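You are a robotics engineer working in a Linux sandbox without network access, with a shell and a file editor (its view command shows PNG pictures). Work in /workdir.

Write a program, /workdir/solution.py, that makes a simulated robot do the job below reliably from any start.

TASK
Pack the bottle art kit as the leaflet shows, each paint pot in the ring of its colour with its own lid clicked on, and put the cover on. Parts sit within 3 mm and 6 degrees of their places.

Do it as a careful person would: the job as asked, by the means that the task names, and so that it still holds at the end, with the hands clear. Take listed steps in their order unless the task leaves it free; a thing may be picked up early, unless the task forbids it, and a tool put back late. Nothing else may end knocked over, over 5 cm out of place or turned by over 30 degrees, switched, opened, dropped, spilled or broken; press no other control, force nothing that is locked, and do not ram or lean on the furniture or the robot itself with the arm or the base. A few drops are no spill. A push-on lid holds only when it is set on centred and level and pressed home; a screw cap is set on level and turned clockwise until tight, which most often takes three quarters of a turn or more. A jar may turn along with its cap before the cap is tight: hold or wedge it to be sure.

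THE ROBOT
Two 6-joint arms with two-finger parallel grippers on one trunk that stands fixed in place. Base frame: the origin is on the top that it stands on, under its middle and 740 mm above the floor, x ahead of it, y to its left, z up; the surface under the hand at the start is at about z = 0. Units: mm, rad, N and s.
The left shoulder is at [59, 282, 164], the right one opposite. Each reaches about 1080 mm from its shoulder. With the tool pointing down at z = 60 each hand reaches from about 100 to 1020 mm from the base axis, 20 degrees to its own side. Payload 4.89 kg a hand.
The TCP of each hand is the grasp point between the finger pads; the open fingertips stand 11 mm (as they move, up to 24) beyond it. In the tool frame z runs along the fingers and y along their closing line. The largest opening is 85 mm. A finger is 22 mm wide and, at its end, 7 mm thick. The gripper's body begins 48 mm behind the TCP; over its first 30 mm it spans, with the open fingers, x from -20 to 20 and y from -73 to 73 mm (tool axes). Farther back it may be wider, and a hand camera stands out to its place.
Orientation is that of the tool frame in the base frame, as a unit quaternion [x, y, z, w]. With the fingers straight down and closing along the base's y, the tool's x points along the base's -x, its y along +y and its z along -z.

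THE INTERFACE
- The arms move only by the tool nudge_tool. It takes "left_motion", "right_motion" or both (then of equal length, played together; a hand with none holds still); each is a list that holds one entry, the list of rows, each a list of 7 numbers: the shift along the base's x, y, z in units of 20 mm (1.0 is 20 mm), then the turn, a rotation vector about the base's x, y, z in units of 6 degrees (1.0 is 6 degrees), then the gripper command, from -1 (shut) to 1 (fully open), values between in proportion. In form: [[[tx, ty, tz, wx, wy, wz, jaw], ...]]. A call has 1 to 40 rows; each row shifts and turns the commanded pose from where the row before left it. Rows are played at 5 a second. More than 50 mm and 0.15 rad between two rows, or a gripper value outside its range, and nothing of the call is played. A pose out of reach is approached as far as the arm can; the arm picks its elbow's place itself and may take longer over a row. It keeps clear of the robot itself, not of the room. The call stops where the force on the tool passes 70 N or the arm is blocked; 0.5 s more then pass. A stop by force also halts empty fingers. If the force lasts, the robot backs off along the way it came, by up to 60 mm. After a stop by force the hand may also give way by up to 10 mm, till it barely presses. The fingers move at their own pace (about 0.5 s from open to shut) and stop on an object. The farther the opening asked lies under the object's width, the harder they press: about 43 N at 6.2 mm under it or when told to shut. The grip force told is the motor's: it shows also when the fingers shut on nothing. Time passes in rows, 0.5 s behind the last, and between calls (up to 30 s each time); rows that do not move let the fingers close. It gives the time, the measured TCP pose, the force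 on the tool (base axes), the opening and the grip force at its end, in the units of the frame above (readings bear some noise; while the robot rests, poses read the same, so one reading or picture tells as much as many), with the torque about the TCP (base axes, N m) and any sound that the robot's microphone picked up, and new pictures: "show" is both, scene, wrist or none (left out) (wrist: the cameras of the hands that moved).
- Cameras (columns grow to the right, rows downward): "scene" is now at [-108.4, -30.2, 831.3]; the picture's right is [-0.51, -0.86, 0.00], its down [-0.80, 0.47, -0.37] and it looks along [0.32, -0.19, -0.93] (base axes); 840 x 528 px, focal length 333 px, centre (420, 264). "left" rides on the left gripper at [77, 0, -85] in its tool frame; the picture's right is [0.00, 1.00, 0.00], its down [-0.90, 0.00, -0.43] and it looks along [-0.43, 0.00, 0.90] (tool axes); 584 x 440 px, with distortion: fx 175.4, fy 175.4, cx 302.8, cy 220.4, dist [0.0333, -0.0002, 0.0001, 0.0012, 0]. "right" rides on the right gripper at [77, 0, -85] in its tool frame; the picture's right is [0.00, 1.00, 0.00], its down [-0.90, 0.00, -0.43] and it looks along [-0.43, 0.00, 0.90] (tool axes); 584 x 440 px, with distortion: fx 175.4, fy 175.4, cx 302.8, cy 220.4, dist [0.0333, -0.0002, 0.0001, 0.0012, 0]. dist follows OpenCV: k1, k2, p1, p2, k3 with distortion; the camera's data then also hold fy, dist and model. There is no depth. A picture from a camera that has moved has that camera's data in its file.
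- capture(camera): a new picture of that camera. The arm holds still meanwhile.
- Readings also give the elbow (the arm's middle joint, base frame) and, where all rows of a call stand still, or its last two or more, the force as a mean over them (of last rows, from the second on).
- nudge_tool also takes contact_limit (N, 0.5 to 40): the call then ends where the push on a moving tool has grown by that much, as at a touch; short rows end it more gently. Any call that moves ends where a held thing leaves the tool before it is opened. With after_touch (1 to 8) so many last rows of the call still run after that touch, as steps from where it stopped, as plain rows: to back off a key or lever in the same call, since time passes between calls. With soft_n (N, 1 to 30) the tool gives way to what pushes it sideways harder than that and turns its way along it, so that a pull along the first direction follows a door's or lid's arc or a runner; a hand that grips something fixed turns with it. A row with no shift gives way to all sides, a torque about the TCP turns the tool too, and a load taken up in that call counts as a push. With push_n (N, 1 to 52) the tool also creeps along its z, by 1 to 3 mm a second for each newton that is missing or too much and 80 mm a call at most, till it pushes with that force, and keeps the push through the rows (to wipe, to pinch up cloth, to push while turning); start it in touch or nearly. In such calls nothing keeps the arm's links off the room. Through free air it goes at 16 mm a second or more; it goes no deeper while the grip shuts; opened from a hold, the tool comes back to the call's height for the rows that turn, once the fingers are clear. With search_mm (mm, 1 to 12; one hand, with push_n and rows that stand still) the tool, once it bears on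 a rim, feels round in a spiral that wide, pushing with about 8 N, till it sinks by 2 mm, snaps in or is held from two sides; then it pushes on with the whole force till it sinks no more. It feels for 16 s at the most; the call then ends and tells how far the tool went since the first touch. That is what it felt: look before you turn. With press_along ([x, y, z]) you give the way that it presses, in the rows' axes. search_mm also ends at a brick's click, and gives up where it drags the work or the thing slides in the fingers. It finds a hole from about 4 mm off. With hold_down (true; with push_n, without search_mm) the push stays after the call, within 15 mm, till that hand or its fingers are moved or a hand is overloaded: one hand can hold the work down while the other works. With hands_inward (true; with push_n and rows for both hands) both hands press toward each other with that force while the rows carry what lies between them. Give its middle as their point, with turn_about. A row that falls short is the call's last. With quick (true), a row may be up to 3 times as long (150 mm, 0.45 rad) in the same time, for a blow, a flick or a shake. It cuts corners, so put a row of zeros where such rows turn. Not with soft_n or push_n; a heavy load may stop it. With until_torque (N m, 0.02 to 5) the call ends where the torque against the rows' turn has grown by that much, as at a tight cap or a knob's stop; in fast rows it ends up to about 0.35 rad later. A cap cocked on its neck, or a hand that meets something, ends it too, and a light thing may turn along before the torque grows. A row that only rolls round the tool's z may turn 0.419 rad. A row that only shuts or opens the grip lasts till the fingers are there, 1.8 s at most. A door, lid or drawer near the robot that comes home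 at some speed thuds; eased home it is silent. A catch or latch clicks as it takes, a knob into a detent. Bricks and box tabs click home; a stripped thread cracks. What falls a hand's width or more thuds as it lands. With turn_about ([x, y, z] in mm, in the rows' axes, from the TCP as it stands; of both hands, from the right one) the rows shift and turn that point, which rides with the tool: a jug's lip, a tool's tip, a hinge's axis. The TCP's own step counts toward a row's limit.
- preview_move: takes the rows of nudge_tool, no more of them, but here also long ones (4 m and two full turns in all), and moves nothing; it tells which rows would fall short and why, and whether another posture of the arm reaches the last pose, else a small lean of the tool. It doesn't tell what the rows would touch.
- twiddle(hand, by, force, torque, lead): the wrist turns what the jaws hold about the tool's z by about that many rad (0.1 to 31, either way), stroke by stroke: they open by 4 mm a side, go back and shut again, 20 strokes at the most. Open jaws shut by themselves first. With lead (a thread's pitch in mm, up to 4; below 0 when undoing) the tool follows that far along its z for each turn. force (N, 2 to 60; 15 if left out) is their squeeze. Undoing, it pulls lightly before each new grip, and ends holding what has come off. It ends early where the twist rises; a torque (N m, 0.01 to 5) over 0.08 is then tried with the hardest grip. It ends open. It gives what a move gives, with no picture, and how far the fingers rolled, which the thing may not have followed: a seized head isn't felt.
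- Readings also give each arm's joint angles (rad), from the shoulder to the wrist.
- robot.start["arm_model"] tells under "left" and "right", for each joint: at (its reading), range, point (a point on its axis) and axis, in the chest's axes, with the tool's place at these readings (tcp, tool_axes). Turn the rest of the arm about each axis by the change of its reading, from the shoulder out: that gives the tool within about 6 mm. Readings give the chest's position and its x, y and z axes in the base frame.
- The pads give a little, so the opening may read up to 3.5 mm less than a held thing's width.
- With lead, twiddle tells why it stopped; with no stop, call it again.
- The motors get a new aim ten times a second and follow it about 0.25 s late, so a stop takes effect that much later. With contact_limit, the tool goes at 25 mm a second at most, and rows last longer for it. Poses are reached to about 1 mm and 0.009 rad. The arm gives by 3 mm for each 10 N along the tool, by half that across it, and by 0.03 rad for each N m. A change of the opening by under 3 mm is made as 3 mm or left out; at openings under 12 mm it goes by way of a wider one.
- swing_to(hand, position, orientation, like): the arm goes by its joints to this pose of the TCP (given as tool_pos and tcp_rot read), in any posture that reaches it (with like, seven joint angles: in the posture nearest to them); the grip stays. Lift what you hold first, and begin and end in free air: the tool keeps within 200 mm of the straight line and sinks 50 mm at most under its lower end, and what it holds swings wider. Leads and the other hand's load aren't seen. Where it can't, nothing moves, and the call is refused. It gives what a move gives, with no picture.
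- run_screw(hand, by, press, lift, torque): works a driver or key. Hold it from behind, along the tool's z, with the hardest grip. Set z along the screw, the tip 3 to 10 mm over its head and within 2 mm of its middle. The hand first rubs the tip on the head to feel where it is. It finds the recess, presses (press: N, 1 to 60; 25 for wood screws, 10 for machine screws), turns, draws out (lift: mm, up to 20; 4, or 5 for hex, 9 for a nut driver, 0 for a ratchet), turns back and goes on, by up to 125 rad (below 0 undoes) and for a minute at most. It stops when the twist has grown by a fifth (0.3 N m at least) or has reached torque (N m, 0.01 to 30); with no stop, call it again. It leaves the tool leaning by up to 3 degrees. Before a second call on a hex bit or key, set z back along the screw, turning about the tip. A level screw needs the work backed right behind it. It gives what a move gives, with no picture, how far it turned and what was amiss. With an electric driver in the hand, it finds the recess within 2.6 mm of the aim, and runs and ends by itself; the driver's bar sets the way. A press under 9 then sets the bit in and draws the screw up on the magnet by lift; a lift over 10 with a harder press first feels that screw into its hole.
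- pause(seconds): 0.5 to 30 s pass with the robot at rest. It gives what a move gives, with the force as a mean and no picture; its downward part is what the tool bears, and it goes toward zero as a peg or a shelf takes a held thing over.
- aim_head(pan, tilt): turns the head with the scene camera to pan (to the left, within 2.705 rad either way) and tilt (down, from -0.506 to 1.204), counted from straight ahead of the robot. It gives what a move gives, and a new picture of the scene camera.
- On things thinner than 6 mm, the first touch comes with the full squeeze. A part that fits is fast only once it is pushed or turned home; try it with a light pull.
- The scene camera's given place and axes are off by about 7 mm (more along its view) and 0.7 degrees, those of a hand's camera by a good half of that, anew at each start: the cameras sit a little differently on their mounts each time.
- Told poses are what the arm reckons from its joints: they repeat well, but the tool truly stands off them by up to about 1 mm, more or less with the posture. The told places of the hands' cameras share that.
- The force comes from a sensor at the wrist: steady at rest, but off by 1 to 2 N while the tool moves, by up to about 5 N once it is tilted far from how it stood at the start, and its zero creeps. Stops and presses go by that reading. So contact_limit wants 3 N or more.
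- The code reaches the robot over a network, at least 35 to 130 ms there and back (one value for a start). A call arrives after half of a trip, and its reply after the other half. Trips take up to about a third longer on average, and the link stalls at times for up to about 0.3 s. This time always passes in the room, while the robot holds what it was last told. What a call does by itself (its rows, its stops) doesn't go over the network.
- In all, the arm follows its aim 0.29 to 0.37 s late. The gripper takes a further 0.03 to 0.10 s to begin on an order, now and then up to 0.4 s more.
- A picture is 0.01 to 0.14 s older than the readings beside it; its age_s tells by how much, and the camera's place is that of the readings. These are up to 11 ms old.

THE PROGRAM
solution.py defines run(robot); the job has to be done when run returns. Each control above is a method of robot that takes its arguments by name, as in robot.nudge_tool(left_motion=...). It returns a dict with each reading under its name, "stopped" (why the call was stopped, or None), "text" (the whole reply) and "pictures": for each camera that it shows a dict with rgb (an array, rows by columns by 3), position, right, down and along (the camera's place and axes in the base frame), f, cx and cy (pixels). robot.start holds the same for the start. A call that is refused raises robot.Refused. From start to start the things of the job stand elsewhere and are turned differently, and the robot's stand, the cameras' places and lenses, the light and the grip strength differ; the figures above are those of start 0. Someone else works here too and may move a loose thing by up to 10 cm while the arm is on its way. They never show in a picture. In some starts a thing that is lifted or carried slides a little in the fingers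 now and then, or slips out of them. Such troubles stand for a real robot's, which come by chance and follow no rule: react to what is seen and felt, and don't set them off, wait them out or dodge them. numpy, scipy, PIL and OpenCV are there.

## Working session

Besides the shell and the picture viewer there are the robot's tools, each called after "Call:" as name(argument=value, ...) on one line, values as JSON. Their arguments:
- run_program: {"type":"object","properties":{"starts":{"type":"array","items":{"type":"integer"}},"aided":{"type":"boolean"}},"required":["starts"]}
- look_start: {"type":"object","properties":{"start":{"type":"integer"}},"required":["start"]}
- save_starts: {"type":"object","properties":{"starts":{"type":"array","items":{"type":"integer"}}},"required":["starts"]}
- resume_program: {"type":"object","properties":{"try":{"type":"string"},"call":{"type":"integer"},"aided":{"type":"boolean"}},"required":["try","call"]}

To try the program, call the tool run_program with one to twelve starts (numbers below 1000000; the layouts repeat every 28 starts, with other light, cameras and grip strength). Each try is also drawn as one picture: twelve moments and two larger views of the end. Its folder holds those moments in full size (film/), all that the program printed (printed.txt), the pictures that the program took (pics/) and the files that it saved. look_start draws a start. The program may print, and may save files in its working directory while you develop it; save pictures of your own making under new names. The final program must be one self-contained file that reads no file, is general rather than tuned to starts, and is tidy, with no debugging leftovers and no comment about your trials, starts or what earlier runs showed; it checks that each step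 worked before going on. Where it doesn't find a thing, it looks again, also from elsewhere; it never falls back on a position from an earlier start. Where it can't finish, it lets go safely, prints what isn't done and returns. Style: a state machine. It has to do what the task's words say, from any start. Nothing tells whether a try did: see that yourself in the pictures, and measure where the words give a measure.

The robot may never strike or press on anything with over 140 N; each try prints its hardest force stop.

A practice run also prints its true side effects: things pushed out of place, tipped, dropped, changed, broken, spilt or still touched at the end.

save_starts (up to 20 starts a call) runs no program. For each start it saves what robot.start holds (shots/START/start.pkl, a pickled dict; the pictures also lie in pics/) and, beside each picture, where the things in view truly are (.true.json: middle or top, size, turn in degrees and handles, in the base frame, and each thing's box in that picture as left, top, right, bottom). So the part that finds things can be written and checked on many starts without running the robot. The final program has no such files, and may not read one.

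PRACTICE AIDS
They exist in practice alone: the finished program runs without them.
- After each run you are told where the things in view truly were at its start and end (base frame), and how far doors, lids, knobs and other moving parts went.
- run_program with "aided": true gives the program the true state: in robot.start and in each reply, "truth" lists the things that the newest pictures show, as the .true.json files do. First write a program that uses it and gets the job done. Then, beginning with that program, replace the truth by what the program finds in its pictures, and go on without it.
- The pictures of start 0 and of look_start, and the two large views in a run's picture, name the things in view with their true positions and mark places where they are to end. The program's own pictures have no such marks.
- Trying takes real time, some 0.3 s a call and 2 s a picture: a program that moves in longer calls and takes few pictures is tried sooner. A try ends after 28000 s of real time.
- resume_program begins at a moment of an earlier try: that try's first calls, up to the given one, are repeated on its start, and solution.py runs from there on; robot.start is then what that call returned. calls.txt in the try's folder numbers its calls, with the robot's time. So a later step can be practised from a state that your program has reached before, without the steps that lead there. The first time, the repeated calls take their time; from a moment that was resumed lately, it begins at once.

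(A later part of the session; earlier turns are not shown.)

```bash
cd /workdir && ls && ls runs | tail -5 && wc -l src/*.py solution.py && cat build.py
```

```text
a.txt
b.txt
b_drop.py
b_survey.py
body.py
bott0.pkl
bott1.pkl
build.py
cal
dev_rec.py
devlib.py
e.py
ed.py
endcheck.py
fix5.pkl
hold0.pkl
hold1.pkl
met1.py
met2.py
mont.py
mounts.pkl
ortho.py
par.sh
pics
prevdata.pkl
rec.py
runs
selffit.pkl
setb.sh
shots
show.py
sl_0_0.15.txt
sl_14_2.txt
sl_1_0.3.txt
sl_1_0.3_0_0.004_0.2.txt
sl_1_0.6.txt
sl_1_0.6_0.06_0.006_0.15.txt
sl_2_0.3.txt
sl_2_0.3_0.06_0.006_0.17.txt
sl_2_0.5.txt
sl_2_0.5_0.04_0.004_0.15.txt
sl_3_0.3.txt
sl_3_0.3_0.04_0.004_0.15.txt
sl_3_0.3_0.04_0.007_0.15.txt
sl_4_0.4.txt
sl_4_0.4_0.06_0.006_0.15.txt
sl_9_9.txt
slides0.pkl
slides0_old.pkl
slides1.pkl
slides1_old.pkl
solution.py
src
src_v1
src_v2
src_v3
start0
t10.py
t11.py
t12.py
t13.py
t14.py
t15.py
t16.py
t17.py
t18.py
t19.py
t2.py
t20.py
t21.py
t22.py
t23.py
t24.py
t25.py
t26.py
t27.py
t28.py
t29.py
t3.py
t30.py
t31.py
t32.py
t33.py
t34.py
t35.py
t36.py
t37.py
t38.py
t39.py
t4.py
t40.py
t41.py
t42.py
t43.py
t44.py
t45.py
t46.py
t47.py
t48.sh
t49.py
t5.py
t50.py
t51.py
t52.py
t53.py
t54.py
t55.py
t56.py
t57.py
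t58.py
t6.py
t7.py
t8.py
t9.py
t_fitself.py
t_fitself2.py
t_fitself3.py
t_hold.py
t_kin.py
t_plan.py
t_prev.py
t_short.py
t_slide.py
tab.py
top0.pkl
top1.pkl
truth.py
vis0.py
wrap.py
xlib.py
034_start153
034_start154
034_start155
034_start156
034_start157
   318 src/p1_geom.py
   204 src/p2_kit.py
   327 src/p3_plan.py
   110 src/p4_arm.py
   327 src/p5_fit.py
   533 src/p6_find.py
   518 src/p7_job.py
  2311 solution.py
  4648 total
import sys,glob,re
# build.py final | dev [body]
mode=sys.argv[1]
src=''.join(open(f).read() for f in sorted(glob.glob('/workdir/src/p*.py')))
if mode=='final':
    src=''.join(l for l in src.splitlines(True) if not l.rstrip().endswith('#DBG'))
else:
    src+=open('/workdir/dev_rec.py').read()
    src+=open(sys.argv[2]).read() if len(sys.argv)>2 else '\n_run=run\ndef run(robot):\n    global REC\n    REC=Recorder(robot)\n    _run(REC)\n'
open('/workdir/solution.py','w').write(src)
```

```bash
cd /workdir && python3 build.py dev && cat dev_rec.py && cat src/p7_job.py
```

```text
# ---- development only
import pickle as _pk, time as _tm
def LOG(*a):
    with open('log.txt','a') as f: print(*[np.round(x,2).tolist() if isinstance(x,(np.ndarray,np.floating,float)) else x for x in a],file=f)
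class Recorder:
    def __init__(s,robot):
        s._r=robot; s.start=robot.start; s.Refused=robot.Refused; s.n=0; s.clock=0; s.truth={}
        _pk.dump(('start',{},robot.start),open('rec.pkl','wb'))
    def __getattr__(s,name):
        f=getattr(s._r,name)
        def call(**kw):
            r=f(**kw); s.n+=1; s.clock=r.get('clock',s.clock)
            for t in r.get('truth') or []: s.truth[t['name']]=(t,s.n)
            q=dict(r)
            if q.get('pictures'): q['pictures']={k:dict(v) for k,v in q['pictures'].items()}
            with open('rec.pkl','ab') as o: _pk.dump((name,kw,q),o)
            return r
        return call
def TRUE(p):
    k=p.kind.name
    n={'pot':f'{p.colour} kit pot','lid':f'{p.colour} kit pot lid','dauber':'sponge dauber','bottle':'practice bottle','brush':f'{p.colour} kit brush','cover':'clear kit cover','case':'kit case'}[k]
    if n not in REC.truth: return ''
    t,i=REC.truth[n]
    return f"T{[int(c) for c in t['centre']]} y{t['yaw']:.0f} t{t['tilt']}"+(f'@{i}' if i<REC.n else '')
def DUMP(j):
    w=j.world
    d=dict(n=REC.n,mount=j.mount,bal=j.balance,board=w.board,fixtures=[(f.pose,f.half) for f in w.fixtures],refused=list(w.refused),case=w.case.pose,parts=[(p.pose,p.packed) for p in w.parts],racks=[(r.pose,r.half) for r in w.racks],
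           part=None if j.part is None else w.parts.index(j.part),held=None if j.hold is None else j.hold.pose,state=__import__('sys')._getframe(2).f_code.co_name,
           grasp=j.transfer.pick.grasp if j.transfer is not None and j.transfer.pick is not None else None)
    with open('dump.pkl','ab') as o: _pk.dump(d,o)


# ---------------------------------------------------------------------------
# The job, as a state machine: each state does one step, checks it and returns the next state
# ---------------------------------------------------------------------------
# Places (x, y) above which the camera looks the table over, and those for a wider search.
SURVEY = [(390, -480), (390, -270), (390, -60), (390, 130), (390, 300), (250, 280), (110, 240), (20, 230), (25, 130),
          (110, 60), (250, 100), (250, -150), (110, -130), (250, -400)]
OUTSKIRTS = [(250, -560), (400, -600), (470, -400), (470, 280), (380, 420),
             (200, 400), (-20, 270), (-20, 140), (30, -170), (140, -270)]
SURVEY_HEIGHT, SEARCH_HEIGHT = 170.0, 125.0
TOUCH = 4.0                 # N: what counts as a touch
MOST_TRIES, MOST_SETBACKS = 14, 25
# How far beside a seat's middle to aim, one attempt after the other.
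BESIDE = [(0, 0), (0, 0), (0.8, 0), (-0.8, 0), (0, 0.8), (0, -0.8), (1.6, 0), (-1.6, 0)]


class Job:
    def __init__(self, robot):
        self.robot, self.world = robot, World()
        self.arm = Arm(robot, self.world.refused)
        self.mount = self.told_mount = told_mount(robot.start['pictures']['right'], self.arm.pose())
        self.balance = np.ones(3, np.float32)
        self.views = []             # of the survey
        self.part = None            # the part in work
        self.transfer = None
        self.hold = None            # of the part in the hand
        self.last_seen = {}         # where lost things were
        self.tries = Counter()
        self.audited = False

    # -- helpers
    def count(self, key, most, problem):
        self.tries[key] += 1
        if self.tries[key] > most:
            raise Stuck(problem)

    def set_mount(self, mount):
        self.mount = mount
        for view in self.views:
            view.set_mount(mount)

    def look(self):
        picture = self.robot.capture(camera='right')['pictures']['right']
        view = View(picture, self.arm.pose(), self.arm.width, self.mount)
        add_layers(view, self.balance)
        DUMP(self)  #DBG
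        return view

    def route(self, goal):
        if self.hold is None:
            return plan_route(self.world.space(), self.arm.pose(), goal, max(self.arm.opening, self.arm.width))
        space, load = self.world.space(self.part), carry(self.hold.pose, self.part.kind.skin)
        sag = 0.3 * max(np.abs(load[:, 0]).max() - 30, 0)       # of a long part's ends, should it swing
        margins = [12] if sag < 3 else [12 + sag, 12 + sag / 2, 12]
        routes = (plan_route(space, self.arm.pose(), goal, self.hold.width, load, margin) for margin in margins)
        return next(filter(None, routes), None)

    def go(self, goals):
        """Goes to the first of the goals to which a way is free, and returns its number, or None."""
        for number, goal in enumerate(goals):
            legs = self.route(goal)
            if legs:
                self.arm.follow(legs, 40 if self.hold is None else 28)
                return number
        return None

    def look_from(self, places, height, yaw=0.0):
        """Views from above those of the places that can be reached, with the hand turned to about that yaw."""
        views = []
        self.arm.opening = FULL_OPENING
        for x, y in places:
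            tools = np.array([shift(x, y, height) @ turn((yaw + more * DEG) * Z) @ DOWN @ shift(-CAMERA_AT[0], 0, 0)
                              for more in (0, 30, -30, 60, -60, 90, -90, 135, -135, 180)])
            if self.go(tools[self.world.space().arm_room(tools, FULL_OPENING) > 0][:3]) is not None:
                views.append(self.look())
        return views

    def lose(self, thing):
        LOG('LOST', str(thing))  #DBG
        self.last_seen[thing] = thing.middle()
        thing.missed_at.append(thing.middle())
        if thing is not self.world.case:
            thing.pose, thing.packed = None, False

    def holding(self):
        return self.hold is not None and abs(self.arm.width - self.hold.width) < 3.5

    def look_at_load(self, seated=False):
        """Measures the held part and, in the same picture, the place that it is to go to."""
        if not self.holding():
            raise Trouble(f'the {self.part} slipped out of the fingers')
        view = self.look()
        seen = self.hold.measure(view, seated)
        self.part.pose = view.tool @ self.hold.pose
        doubtful = not seated and (not seen or self.hold.has_slid() and self.part.kind.round)
        if doubtful and self.transfer.spot is None and self.tries[self.part, 'anew'] < 3:
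            self.tries[self.part, 'anew'] += 1
            self.tries['aside'] += 1
            raise Trouble(f'the {self.part} has shifted between the fingers')
        if self.transfer.spot is None and not track_case(self.world, view, self.part.kind is COVER):
            self.lose(self.world.case)
            raise Trouble('the case is not where it was')
        LOG('  load', REC.n, self.part.middle(), TRUE(self.part), 'off', np.array(self.world.offset(self.part)))  #DBG

    # -- states: finding things
    def park(self):
        self.look_from(SURVEY[:1], SURVEY_HEIGHT)
        self.arm.park_left()
        return self.survey

    def survey(self):
        """Finds the board and the case. The case's seeming height tells roughly how far the camera is off."""
        self.count('survey', 3, 'the board and the case are not found')
        world, again = self.world, self.tries['survey'] > 1
        self.mount = self.told_mount
        self.views = self.look_from(SURVEY + OUTSKIRTS * again, SURVEY_HEIGHT, 0.5 * again)
        self.balance = colour_balance(self.views)
        for view in self.views:
            add_layers(view, self.balance)
        for rises in (range(-20, 21, 10), (0,)):
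            board = find_board(self.views)
            if board is None:
                return self.survey
            world.set_board(board, find_leaflet(board, self.views))
            found = candidates(world, world.case, self.views, rises)
            if not found:
                return self.survey
            world.case.pose = found[0][1]
            rise = world.case.pose[2, 3] - BOARD_TOP - FOAM_TOP
            LOG('case', found[0][0], world.case.pose[:3, 3])  #DBG
            if abs(rise) < 5:
                break
            self.set_mount(self.mount @ shift(0, 0, rise / self.mount[2, 2]))
        return self.check_camera

    def check_camera(self):
        """Looks at the case's rings with the wrist rolled four ways, and so learns how the camera sits."""
        world, close = self.world, []
        middle = carry(world.case.pose, (-40, 25, 0))
        joints = joints_for((shift(max(middle[0], 150), max(middle[1], -180), SEARCH_HEIGHT) @ DOWN)[None])
        for roll in (-120, -40, 40, 120):
            joints[0, 5] = roll * DEG
            if self.go(link_frames(joints)[-1]) is not None:
                close.append(self.look())
        found = calibrate(world, self.mount, close, self.views)
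        if found is None:
            return self.survey
        mount, world.case.pose = found
        self.set_mount(mount)
        board = fit_board(world.board, self.views)
        world.set_board(board, find_leaflet(board, self.views))
        LOG('board', board[:2, 3], yaw_of(board) / DEG, find_leaflet(board, self.views))  #DBG
        identify(world, world.parts, self.views)
        world.note_racks()
        world.surveyed = all(part.pose is not None for part in world.parts)
        self.views = []
        return self.choose

    def search(self):
        """Looks for what is missing: around where it was, then all over the table, then from other sides."""
        world = self.world
        missing = [part for part in world.parts if part.pose is None]
        self.count('search', 4, 'not found: ' + ', '.join(map(str, missing or self.last_seen)))
        world.surveyed, yaw = False, self.arm.yaw
        if self.tries['search'] == 1 and self.last_seen:
            views = []
            for place in self.last_seen.values():
                if not best_views(world, world.case, views, place)[2:]:
                    views += self.look_from(circle(65, 0, 4, place)[:, :2], SEARCH_HEIGHT + 10, yaw)
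        else:
            views = self.look_from(SURVEY + OUTSKIRTS, SURVEY_HEIGHT, (0.5, 0, -0.5, 1)[self.tries['search'] - 1])
        world.surveyed = True
        if world.case in self.last_seen and not self.refind_case(views):
            return self.search
        identify(world, missing, views, 0.6 if self.tries['search'] == 1 else 0.5)
        if not self.tries['transfer']:
            world.note_racks()
        self.last_seen = {thing: place for thing, place in self.last_seen.items() if thing.pose is None}
        if any(part.pose is None for part in missing):
            return self.search
        self.tries['search'] = 0
        return self.choose

    def refind_case(self, views):
        world = self.world
        guesses = [(world.case.pose, best_views(world, world.case, views, world.case.pose[:3, 3]))]
        for pose, shown in guesses + [found[1:] for found in candidates(world, world.case, views)[:3]]:
            before = world.case.pose
            world.set_case(pose)
            if any(track_case(world, view) for view in shown):
                return True
            world.set_case(before)
        return False

    # -- states: deciding
    def choose(self):
        """Takes up the leaflet's next step."""
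        world = self.world
        if self.last_seen or any(part.pose is None for part in world.parts):
            return self.search
        part = self.part = next((part for part in world.parts if not part.packed), None)
        if part is None:
            return self.finish
        sideways, upward, angle = world.offset(part)
        LOG('CHOOSE', str(part), REC.n, round(REC.clock), np.array([sideways, upward, angle]))  #DBG
        most_sideways = 4.6 if part.home and part.kind is LID else 2.6
        if sideways < most_sideways and upward < part.kind.entry - (1 if part.home else 3) and angle < 5:
            if part.home or upward < 2.2 and part.kind is not LID:
                part.pose, part.packed = raised(part.pose, -upward), True
                return self.choose
            if self.tries[part, 'press'] < 2:
                return self.press
        self.count(part, MOST_TRIES, f'the {part} does not go into its place')
        if not self.tries['transfer'] and self.tries['slide'] < 2 and plan_slide(world) is not None:
            return self.slide_case
        planners = [plan_transfer, plan_clearing, plan_rescue]
        if part.kind is COVER and not self.audited:
            if sideways > 155:
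                return self.audit
            if part.missed_at:          # it fell on the kit: set it aside first, so as to look the kit over
                planners.insert(0, plan_rescue)
        self.transfer = next(filter(None, (plan(world, part, self.arm.pose()) for plan in planners)), None)
        if self.transfer is None:
            self.count((part, 'room'), 2, f'the hand has no room to take the {part} to its place')
            self.lose(part)
            return self.search
        self.part = self.transfer.part
        LOG('  plan', str(self.part), 'cost', self.transfer.pick.cost, 'lean', hand_lean(self.transfer.pick.tool[None]), 'open', self.transfer.pick.opening, 'spot', None if self.transfer.spot is None else self.transfer.spot[:3, 2:].T.ravel())  #DBG
        return self.approach

    def audit(self):
        """Before the cover goes on: is everything still in its place?"""
        world = self.world
        halves = carry(world.case.pose, [(-50, 0, 0), (50, 0, 0)])
        views = self.look_from(halves[:, :2], SEARCH_HEIGHT, self.arm.yaw)
        if not [view for view in views if track_case(world, view)]:
            self.lose(world.case)
            return self.search
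        for part in world.parts:
            if part.packed and part.kind is not POT:
                borne_out, fit = check_seated(world, part, part.pose, views)
                LOG('  audit', str(part), fit.support, fit.length, fit.change * (1, 1, 1, 57, 57, 57))  #DBG
                part.pose, part.packed = fit.pose, False
                if not borne_out:
                    self.lose(part)
        self.audited = True
        return self.choose

    def slide_case(self):
        """With the shut fingers in its middle well, slides the case away from the robot's stand."""
        self.tries['slide'] += 1
        world, arm = self.world, self.arm
        step = plan_slide(world)
        arm.opening = 0.0
        tips = plan_drags(world, step, arm.pose())[:6]
        number = self.go(raised(tool, LOOK_HEIGHT) for tool in tips)
        if number is None:
            return self.choose
        in_case = inverse(world.case.pose) @ tips[number]
        if not track_case(world, self.look()):
            self.lose(world.case)
            return self.search
        tool = world.case.pose @ in_case
        if not arm.feel([(raised(tool, 14), 5), (tool, 2)], TOUCH):
            arm.feel([(shift(step + 2.5 * unit(step)) @ tool, 2.5)], 15)
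            world.set_case(shift((arm.pose() - tool)[:3, 3] * (1, 1, 0) - 2.5 * unit(step)) @ world.case.pose)
            arm.feel([(shift(-1.5 * unit(step)) @ arm.pose(), 1)], 15)
        arm.withdraw(LOOK_HEIGHT)
        if not track_case(world, self.look()):
            self.lose(world.case)
        return self.choose

    # -- states: a transfer
    def approach(self):
        """Goes above the part and makes sure that it and its neighbours are still where they were."""
        world, part, pick = self.world, self.part, self.transfer.pick
        self.arm.opening = pick.width + 18
        if self.go([raised(pick.tool, LOOK_HEIGHT, pick.along)]) is None:
            self.look_from([(330, -100)], SURVEY_HEIGHT)
            return self.choose
        view = self.look()
        for other in world.parts:
            near = other is not part and not other.packed and gap(other.pose, part.pose) < 130
            if near and best_views(world, other, [view], other.middle()):
                borne_out, fit = refit(world, other, view)
                if not borne_out and fit.share > 0.9 and fit.support < 0.35:
                    self.lose(other)
        borne_out, fit = refit(world, part, view)
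        LOG('  look', REC.n, borne_out, fit.support, fit.length, (fit.pose - part.pose)[:3, 3], carry(fit.pose, part.kind.middle), TRUE(part))  #DBG
        if not borne_out:
            if any(np.linalg.norm(part.middle() - place) < 5 for place in part.missed_at):
                world.refused.append(self.arm.pose())       # it is there, but shows badly from this side
            self.lose(part)
        if self.last_seen:
            return self.search
        part.pose = fit.pose
        tool = part.pose @ pick.grasp
        free = is_free(world.space(part), tool, pick.along, (0, 4.5, 18, 35), pick.opening)
        return self.grasp if free and gap(tool, pick.tool) < 5 else self.choose

    def grasp(self):
        arm, part, pick = self.arm, self.part, self.transfer.pick
        tool = part.pose @ pick.grasp
        if arm.opening != pick.opening:
            arm.set_opening(pick.opening)
        way_down = [(raised(tool, 40, pick.along), 5), (raised(tool, 6, pick.along), 5), (tool, 2)]
        if arm.feel(way_down, TOUCH + 1) and gap(arm.pose(), tool) > 2:
            arm.withdraw(40, pick.along)
            self.lose(part)
            self.tries[part, 'met'] += 1
            if self.tries[part, 'met'] > 1:
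                self.world.refused.append(tool)
            raise Trouble(f'the fingers met something above the {part}')
        arm.heard_click = part.home = self.audited = False
        arm.set_opening(max(pick.width - 14, 0))
        self.tries['transfer'] += 1
        self.tries[part, 'press'] = self.tries['aside'] = self.tries['carry'] = self.tries['insert'] = 0
        guess = shift((inverse(arm.pose()) @ tool)[:3, 3] * (1, 0, 1)) @ inverse(pick.grasp)
        self.hold = Hold(self.world, part, pick.width, self.look(), guess)
        LOG('  grip', REC.n, arm.width, (inverse(arm.pose()) @ tool)[:3, 3], arm.force)  #DBG
        if not self.holding():
            raise Trouble(f'the fingers did not close on the {part}')
        upward = is_free(self.world.space(part), tool, Z, (8, 18, 35, LOOK_HEIGHT), pick.width)
        arm.withdraw(LOOK_HEIGHT, Z if upward else pick.along)
        return self.carry

    def carry(self):
        """Brings the part above its goal; goes on when a look shows that it is there."""
        if not self.holding():
            raise Trouble(f'the {self.part} slipped out of the fingers')
        self.tries['carry'] += 1
        transfer = self.transfer
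        up, near = transfer.surface()[:3, 2], self.arm.pose() if self.tries['carry'] > 1 else None
        tools = [raised(tool, ABOVE_PLACE, up) for _, tool, _ in transfer.places(self.hold.pose, near)[:6]]
        if self.tries['carry'] > 5 or self.go(tools) is None:
            raise Trouble(f'no way is free for the {self.part}')
        self.look_at_load()
        aim = self.aim(4)
        if aim and gap(raised(aim[0], ABOVE_PLACE, up), self.arm.pose()) < 6:
            return self.insert if transfer.spot is None else self.set_down
        return self.carry

    def aim(self, most_turn=12):
        """The tool's pose with the part at its goal, the height above that at which to let go, and the way up."""
        ways = self.transfer.places(self.hold.pose, self.arm.pose())
        if not ways or angle_of(ways[0][1] @ inverse(self.arm.pose())) > most_turn * DEG:
            return None
        return ways[0][1], ways[0][2], self.transfer.surface()[:3, 2]

    def insert(self):
        """Lets the part down into its seat; where it meets the rim, lifts it and tries a little beside."""
        arm, part, entry = self.arm, self.part, self.transfer.entry
        tool, drop, up = self.aim()
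        heights = (entry + 4,) if self.tries['insert'] else (ABOVE_PLACE - 6, entry + 4)
        arm.feel([(raised(tool, height, up), 5) for height in heights], TOUCH + 1)
        self.look_at_load()
        aim = self.aim()
        if aim:
            tool, drop, up = aim
            tool, end = tool @ shift(*BESIDE[self.tries['insert']], 0), drop if drop else -1.2
            stages = (entry + 3.5, 0.8), (max(entry - 3, end + 1), 1.2), (end, 1.6)
            arm.feel([(raised(tool, height, up), step) for height, step in stages], TOUCH)
            self.look_at_load(seated=True)
            LOG('  INSERT', str(part), self.tries['insert'], 'drop', drop, 'force', arm.force, np.array(self.world.offset(part)))  #DBG
            sideways, upward, _ = self.world.offset(part)
            if upward < (entry + drop) / 2 and sideways < 4:
                return self.release
        self.tries['insert'] += 1
        if self.tries['insert'] >= 6 and part.kind is LID and part.missed_at:
            arm.withdraw(40, self.transfer.surface()[:3, 2])
            self.hold = Hold(self.world, part, self.hold.width, self.look(), self.hold.pose @ LID_TURNED_OVER)
            self.tries['aside'] += 1
            raise Trouble(f'the {part} does not sink onto its pot, and is taken to be upside down')
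        if self.tries['insert'] == len(BESIDE):
            raise Trouble(f'the {part} keeps meeting the rim of its seat')
        if self.aim():
            return self.insert
        arm.withdraw(25)
        return self.carry

    def set_down(self):
        tool, drop, up = self.aim()
        self.arm.feel([(raised(tool, drop + 10, up), 5), (raised(tool, -7, up), 1.3)], TOUCH)
        if (self.arm.pose() - tool)[2, 3] > drop + 8 or not self.holding():
            raise Trouble(f'the {self.part} did not come down on the board')
        return self.release

    def release(self):
        arm, part, transfer = self.arm, self.part, self.transfer
        pose, up = arm.pose() @ self.hold.pose, transfer.surface()[:3, 2]
        width, self.hold = self.hold.width, None
        arm.set_opening(width + 5)
        if arm.width < width + 2:
            arm.set_opening(width + 7)
        goals = [transfer.goal()] if part.kind.round else [transfer.goal() @ spin for spin in part.kind.spins]
        part.pose = min(goals, key=lambda goal: angle_of(goal @ inverse(pose)))
        if part.kind is LID and transfer.spot is None:
            arm.withdraw(14 + hand_lean(arm.pose()[None])[0] / 5, up)
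            return self.press
        arm.withdraw(LOOK_HEIGHT, up)
        return self.check

    def press(self):
        """Presses a lid on till it clicks, or another part down that stands proud, with the shut fingers."""
        arm, part, world = self.arm, self.part, self.world
        self.tries[part, 'press'] += 1
        up = world.case.pose[:3, 2]
        tools = plan_presses(world, part, arm.pose())[:8]
        arm.set_opening(0.0)
        number = 0
        if not tools or gap(arm.pose(), tools[0]) > 20 or angle_of(tools[0] @ inverse(arm.pose())) > 16 * DEG:
            arm.withdraw(25, up)
            number = self.go(raised(tool, 30, up) for tool in tools)
            if number is None:
                raise Trouble(f'the hand has no room to press the {part}')
        tool = tools[number]
        arm.feel([(raised(tool, 4, up), 3), (raised(tool, -2, up), 1.2)], TOUCH)
        for force in (18, 32, 50) if part.kind is LID else (8,):
            if not (arm.heard_click and part.kind is LID):
                arm.stay(6, push_n=force, press_along=(-up).tolist())
                LOG('  push', force, arm.force, (arm.pose() - tool)[:3, 3])  #DBG
        fingers = carry(inverse(world.case.pose) @ arm.pose(), hand_balls(0)[:, :3])
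        proud = fingers[:, 2].min() - carry(part.place, part.kind.skin)[:, 2].max()
        part.home = arm.heard_click if part.kind is LID else proud < 1.2
        LOG('  proud', proud, part.home)  #DBG
        arm.heard_click = False
        arm.play(blend(arm.pose(), raised(arm.pose(), 12, up), 0, 2), contact_limit=40)
        arm.opening = part.kind.width + 18
        arm.withdraw(LOOK_HEIGHT - 20, up)
        return self.check

    def check(self):
        """Looks whether the part is where it was put."""
        world, part = self.world, self.part
        view = self.look()
        if world.offset(part)[0] > 8:
            borne_out, fit = refit(world, part, view)
        else:
            in_case = inverse(world.case.pose) @ part.pose
            if not track_case(world, view, part.kind is COVER) and part.kind is not COVER:
                self.lose(world.case)
            borne_out, fit = check_seated(world, part, world.case.pose @ in_case, [view])
        part.pose = fit.pose
        LOG('  check', REC.n, borne_out, fit.support, fit.length, fit.change * (1, 1, 1, 57, 57, 57), np.array(world.offset(part)), TRUE(part), TRUE(world.case))  #DBG
        if not borne_out:
            self.lose(part)
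        elif part.kind is POT and world.offset(part)[0] < 2:
            world.part(LID, part.colour).place[:2, 3] = carry(inverse(world.case.pose) @ part.pose, (0, 0, 28))[:2]
        return self.choose

    # -- states: trouble and the end
    def recover(self):
        """Frees the hand: a part that is still held is carried on or set aside, one that fell is looked for."""
        arm = self.arm
        if self.hold is not None and not self.holding():
            self.part.pose = arm.pose() @ self.hold.pose
            self.lose(self.part)
            width, self.hold = self.hold.width, None
            arm.set_opening(min(max(arm.width, width) + 5, FULL_OPENING))
        load = None if self.hold is None else carry(self.hold.pose, self.part.kind.skin)
        if self.world.space(self.part).hand_room(arm.pose()[None], arm.width, load)[0] < 20:
            arm.withdraw(40)
        if self.hold is None:
            return self.choose if self.world.case.pose is not None and self.tries['survey'] else self.survey
        self.tries['aside'] += 1
        self.tries['carry'] = self.tries['insert'] = 0
        if self.tries['aside'] == 1 and not self.last_seen:
            return self.carry
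        self.part.pose = arm.pose() @ self.hold.pose
        spots = handy_spots(self.world, self.part, (0, 90, 180)) if self.tries['aside'] < 6 else ()
        for most_drop, spot in itertools.product((6.0, 14.0), spots):
            aside = Transfer(self.world, self.part, spot, most_drop)
            if aside.places(self.hold.pose):
                self.transfer = aside
                return self.carry
        return self.carry if self.tries['aside'] < 5 and not self.last_seen else self.let_go

    def let_go(self):
        """Lowers a part for which there is no better way till it touches something, and opens."""
        arm = self.arm
        arm.feel([(raised(arm.pose(), -arm.pose()[2, 3]), 3)], TOUCH)
        self.part.pose = arm.pose() @ self.hold.pose
        self.lose(self.part)
        self.hold = None
        arm.set_opening(arm.width + 8)
        arm.withdraw(LOOK_HEIGHT)
        return self.choose

    def finish(self):
        """Lets go of what may be held and takes the hand clear."""
        if self.holding():
            self.let_go()
        self.hold = None
        self.arm.opening = max(self.arm.opening, 40)
        tool = self.arm.pose()
        self.go(shift(x, y, max(tool[2, 3], 220)) @ shift(-tool[:3, 3]) @ tool
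                for x, y in (tool[:2, 3], (330, -150), (330, 50)))


def run(robot):
    job = Job(robot)
    state = job.park
    while state is not None:
        try:
            try:
                state = state()
            except (Trouble, robot.Refused) as trouble:
                print(f'Setback: {trouble}.')
                LOG('SETBACK', REC.n, str(trouble))  #DBG
                job.count('setback', MOST_SETBACKS, 'too many setbacks')
                state = job.recover if state != job.finish else None
        except Stuck as stuck:
            print(f'Cannot go on: {stuck}.')
            LOG('STUCK', REC.n, str(stuck))  #DBG
            state = job.finish if state != job.finish else None
    left = [str(part) for part in job.world.parts if not part.packed]
    print('Not done: ' + ', '.join(left) + '.' if left else 'The kit is packed and covered.')
```

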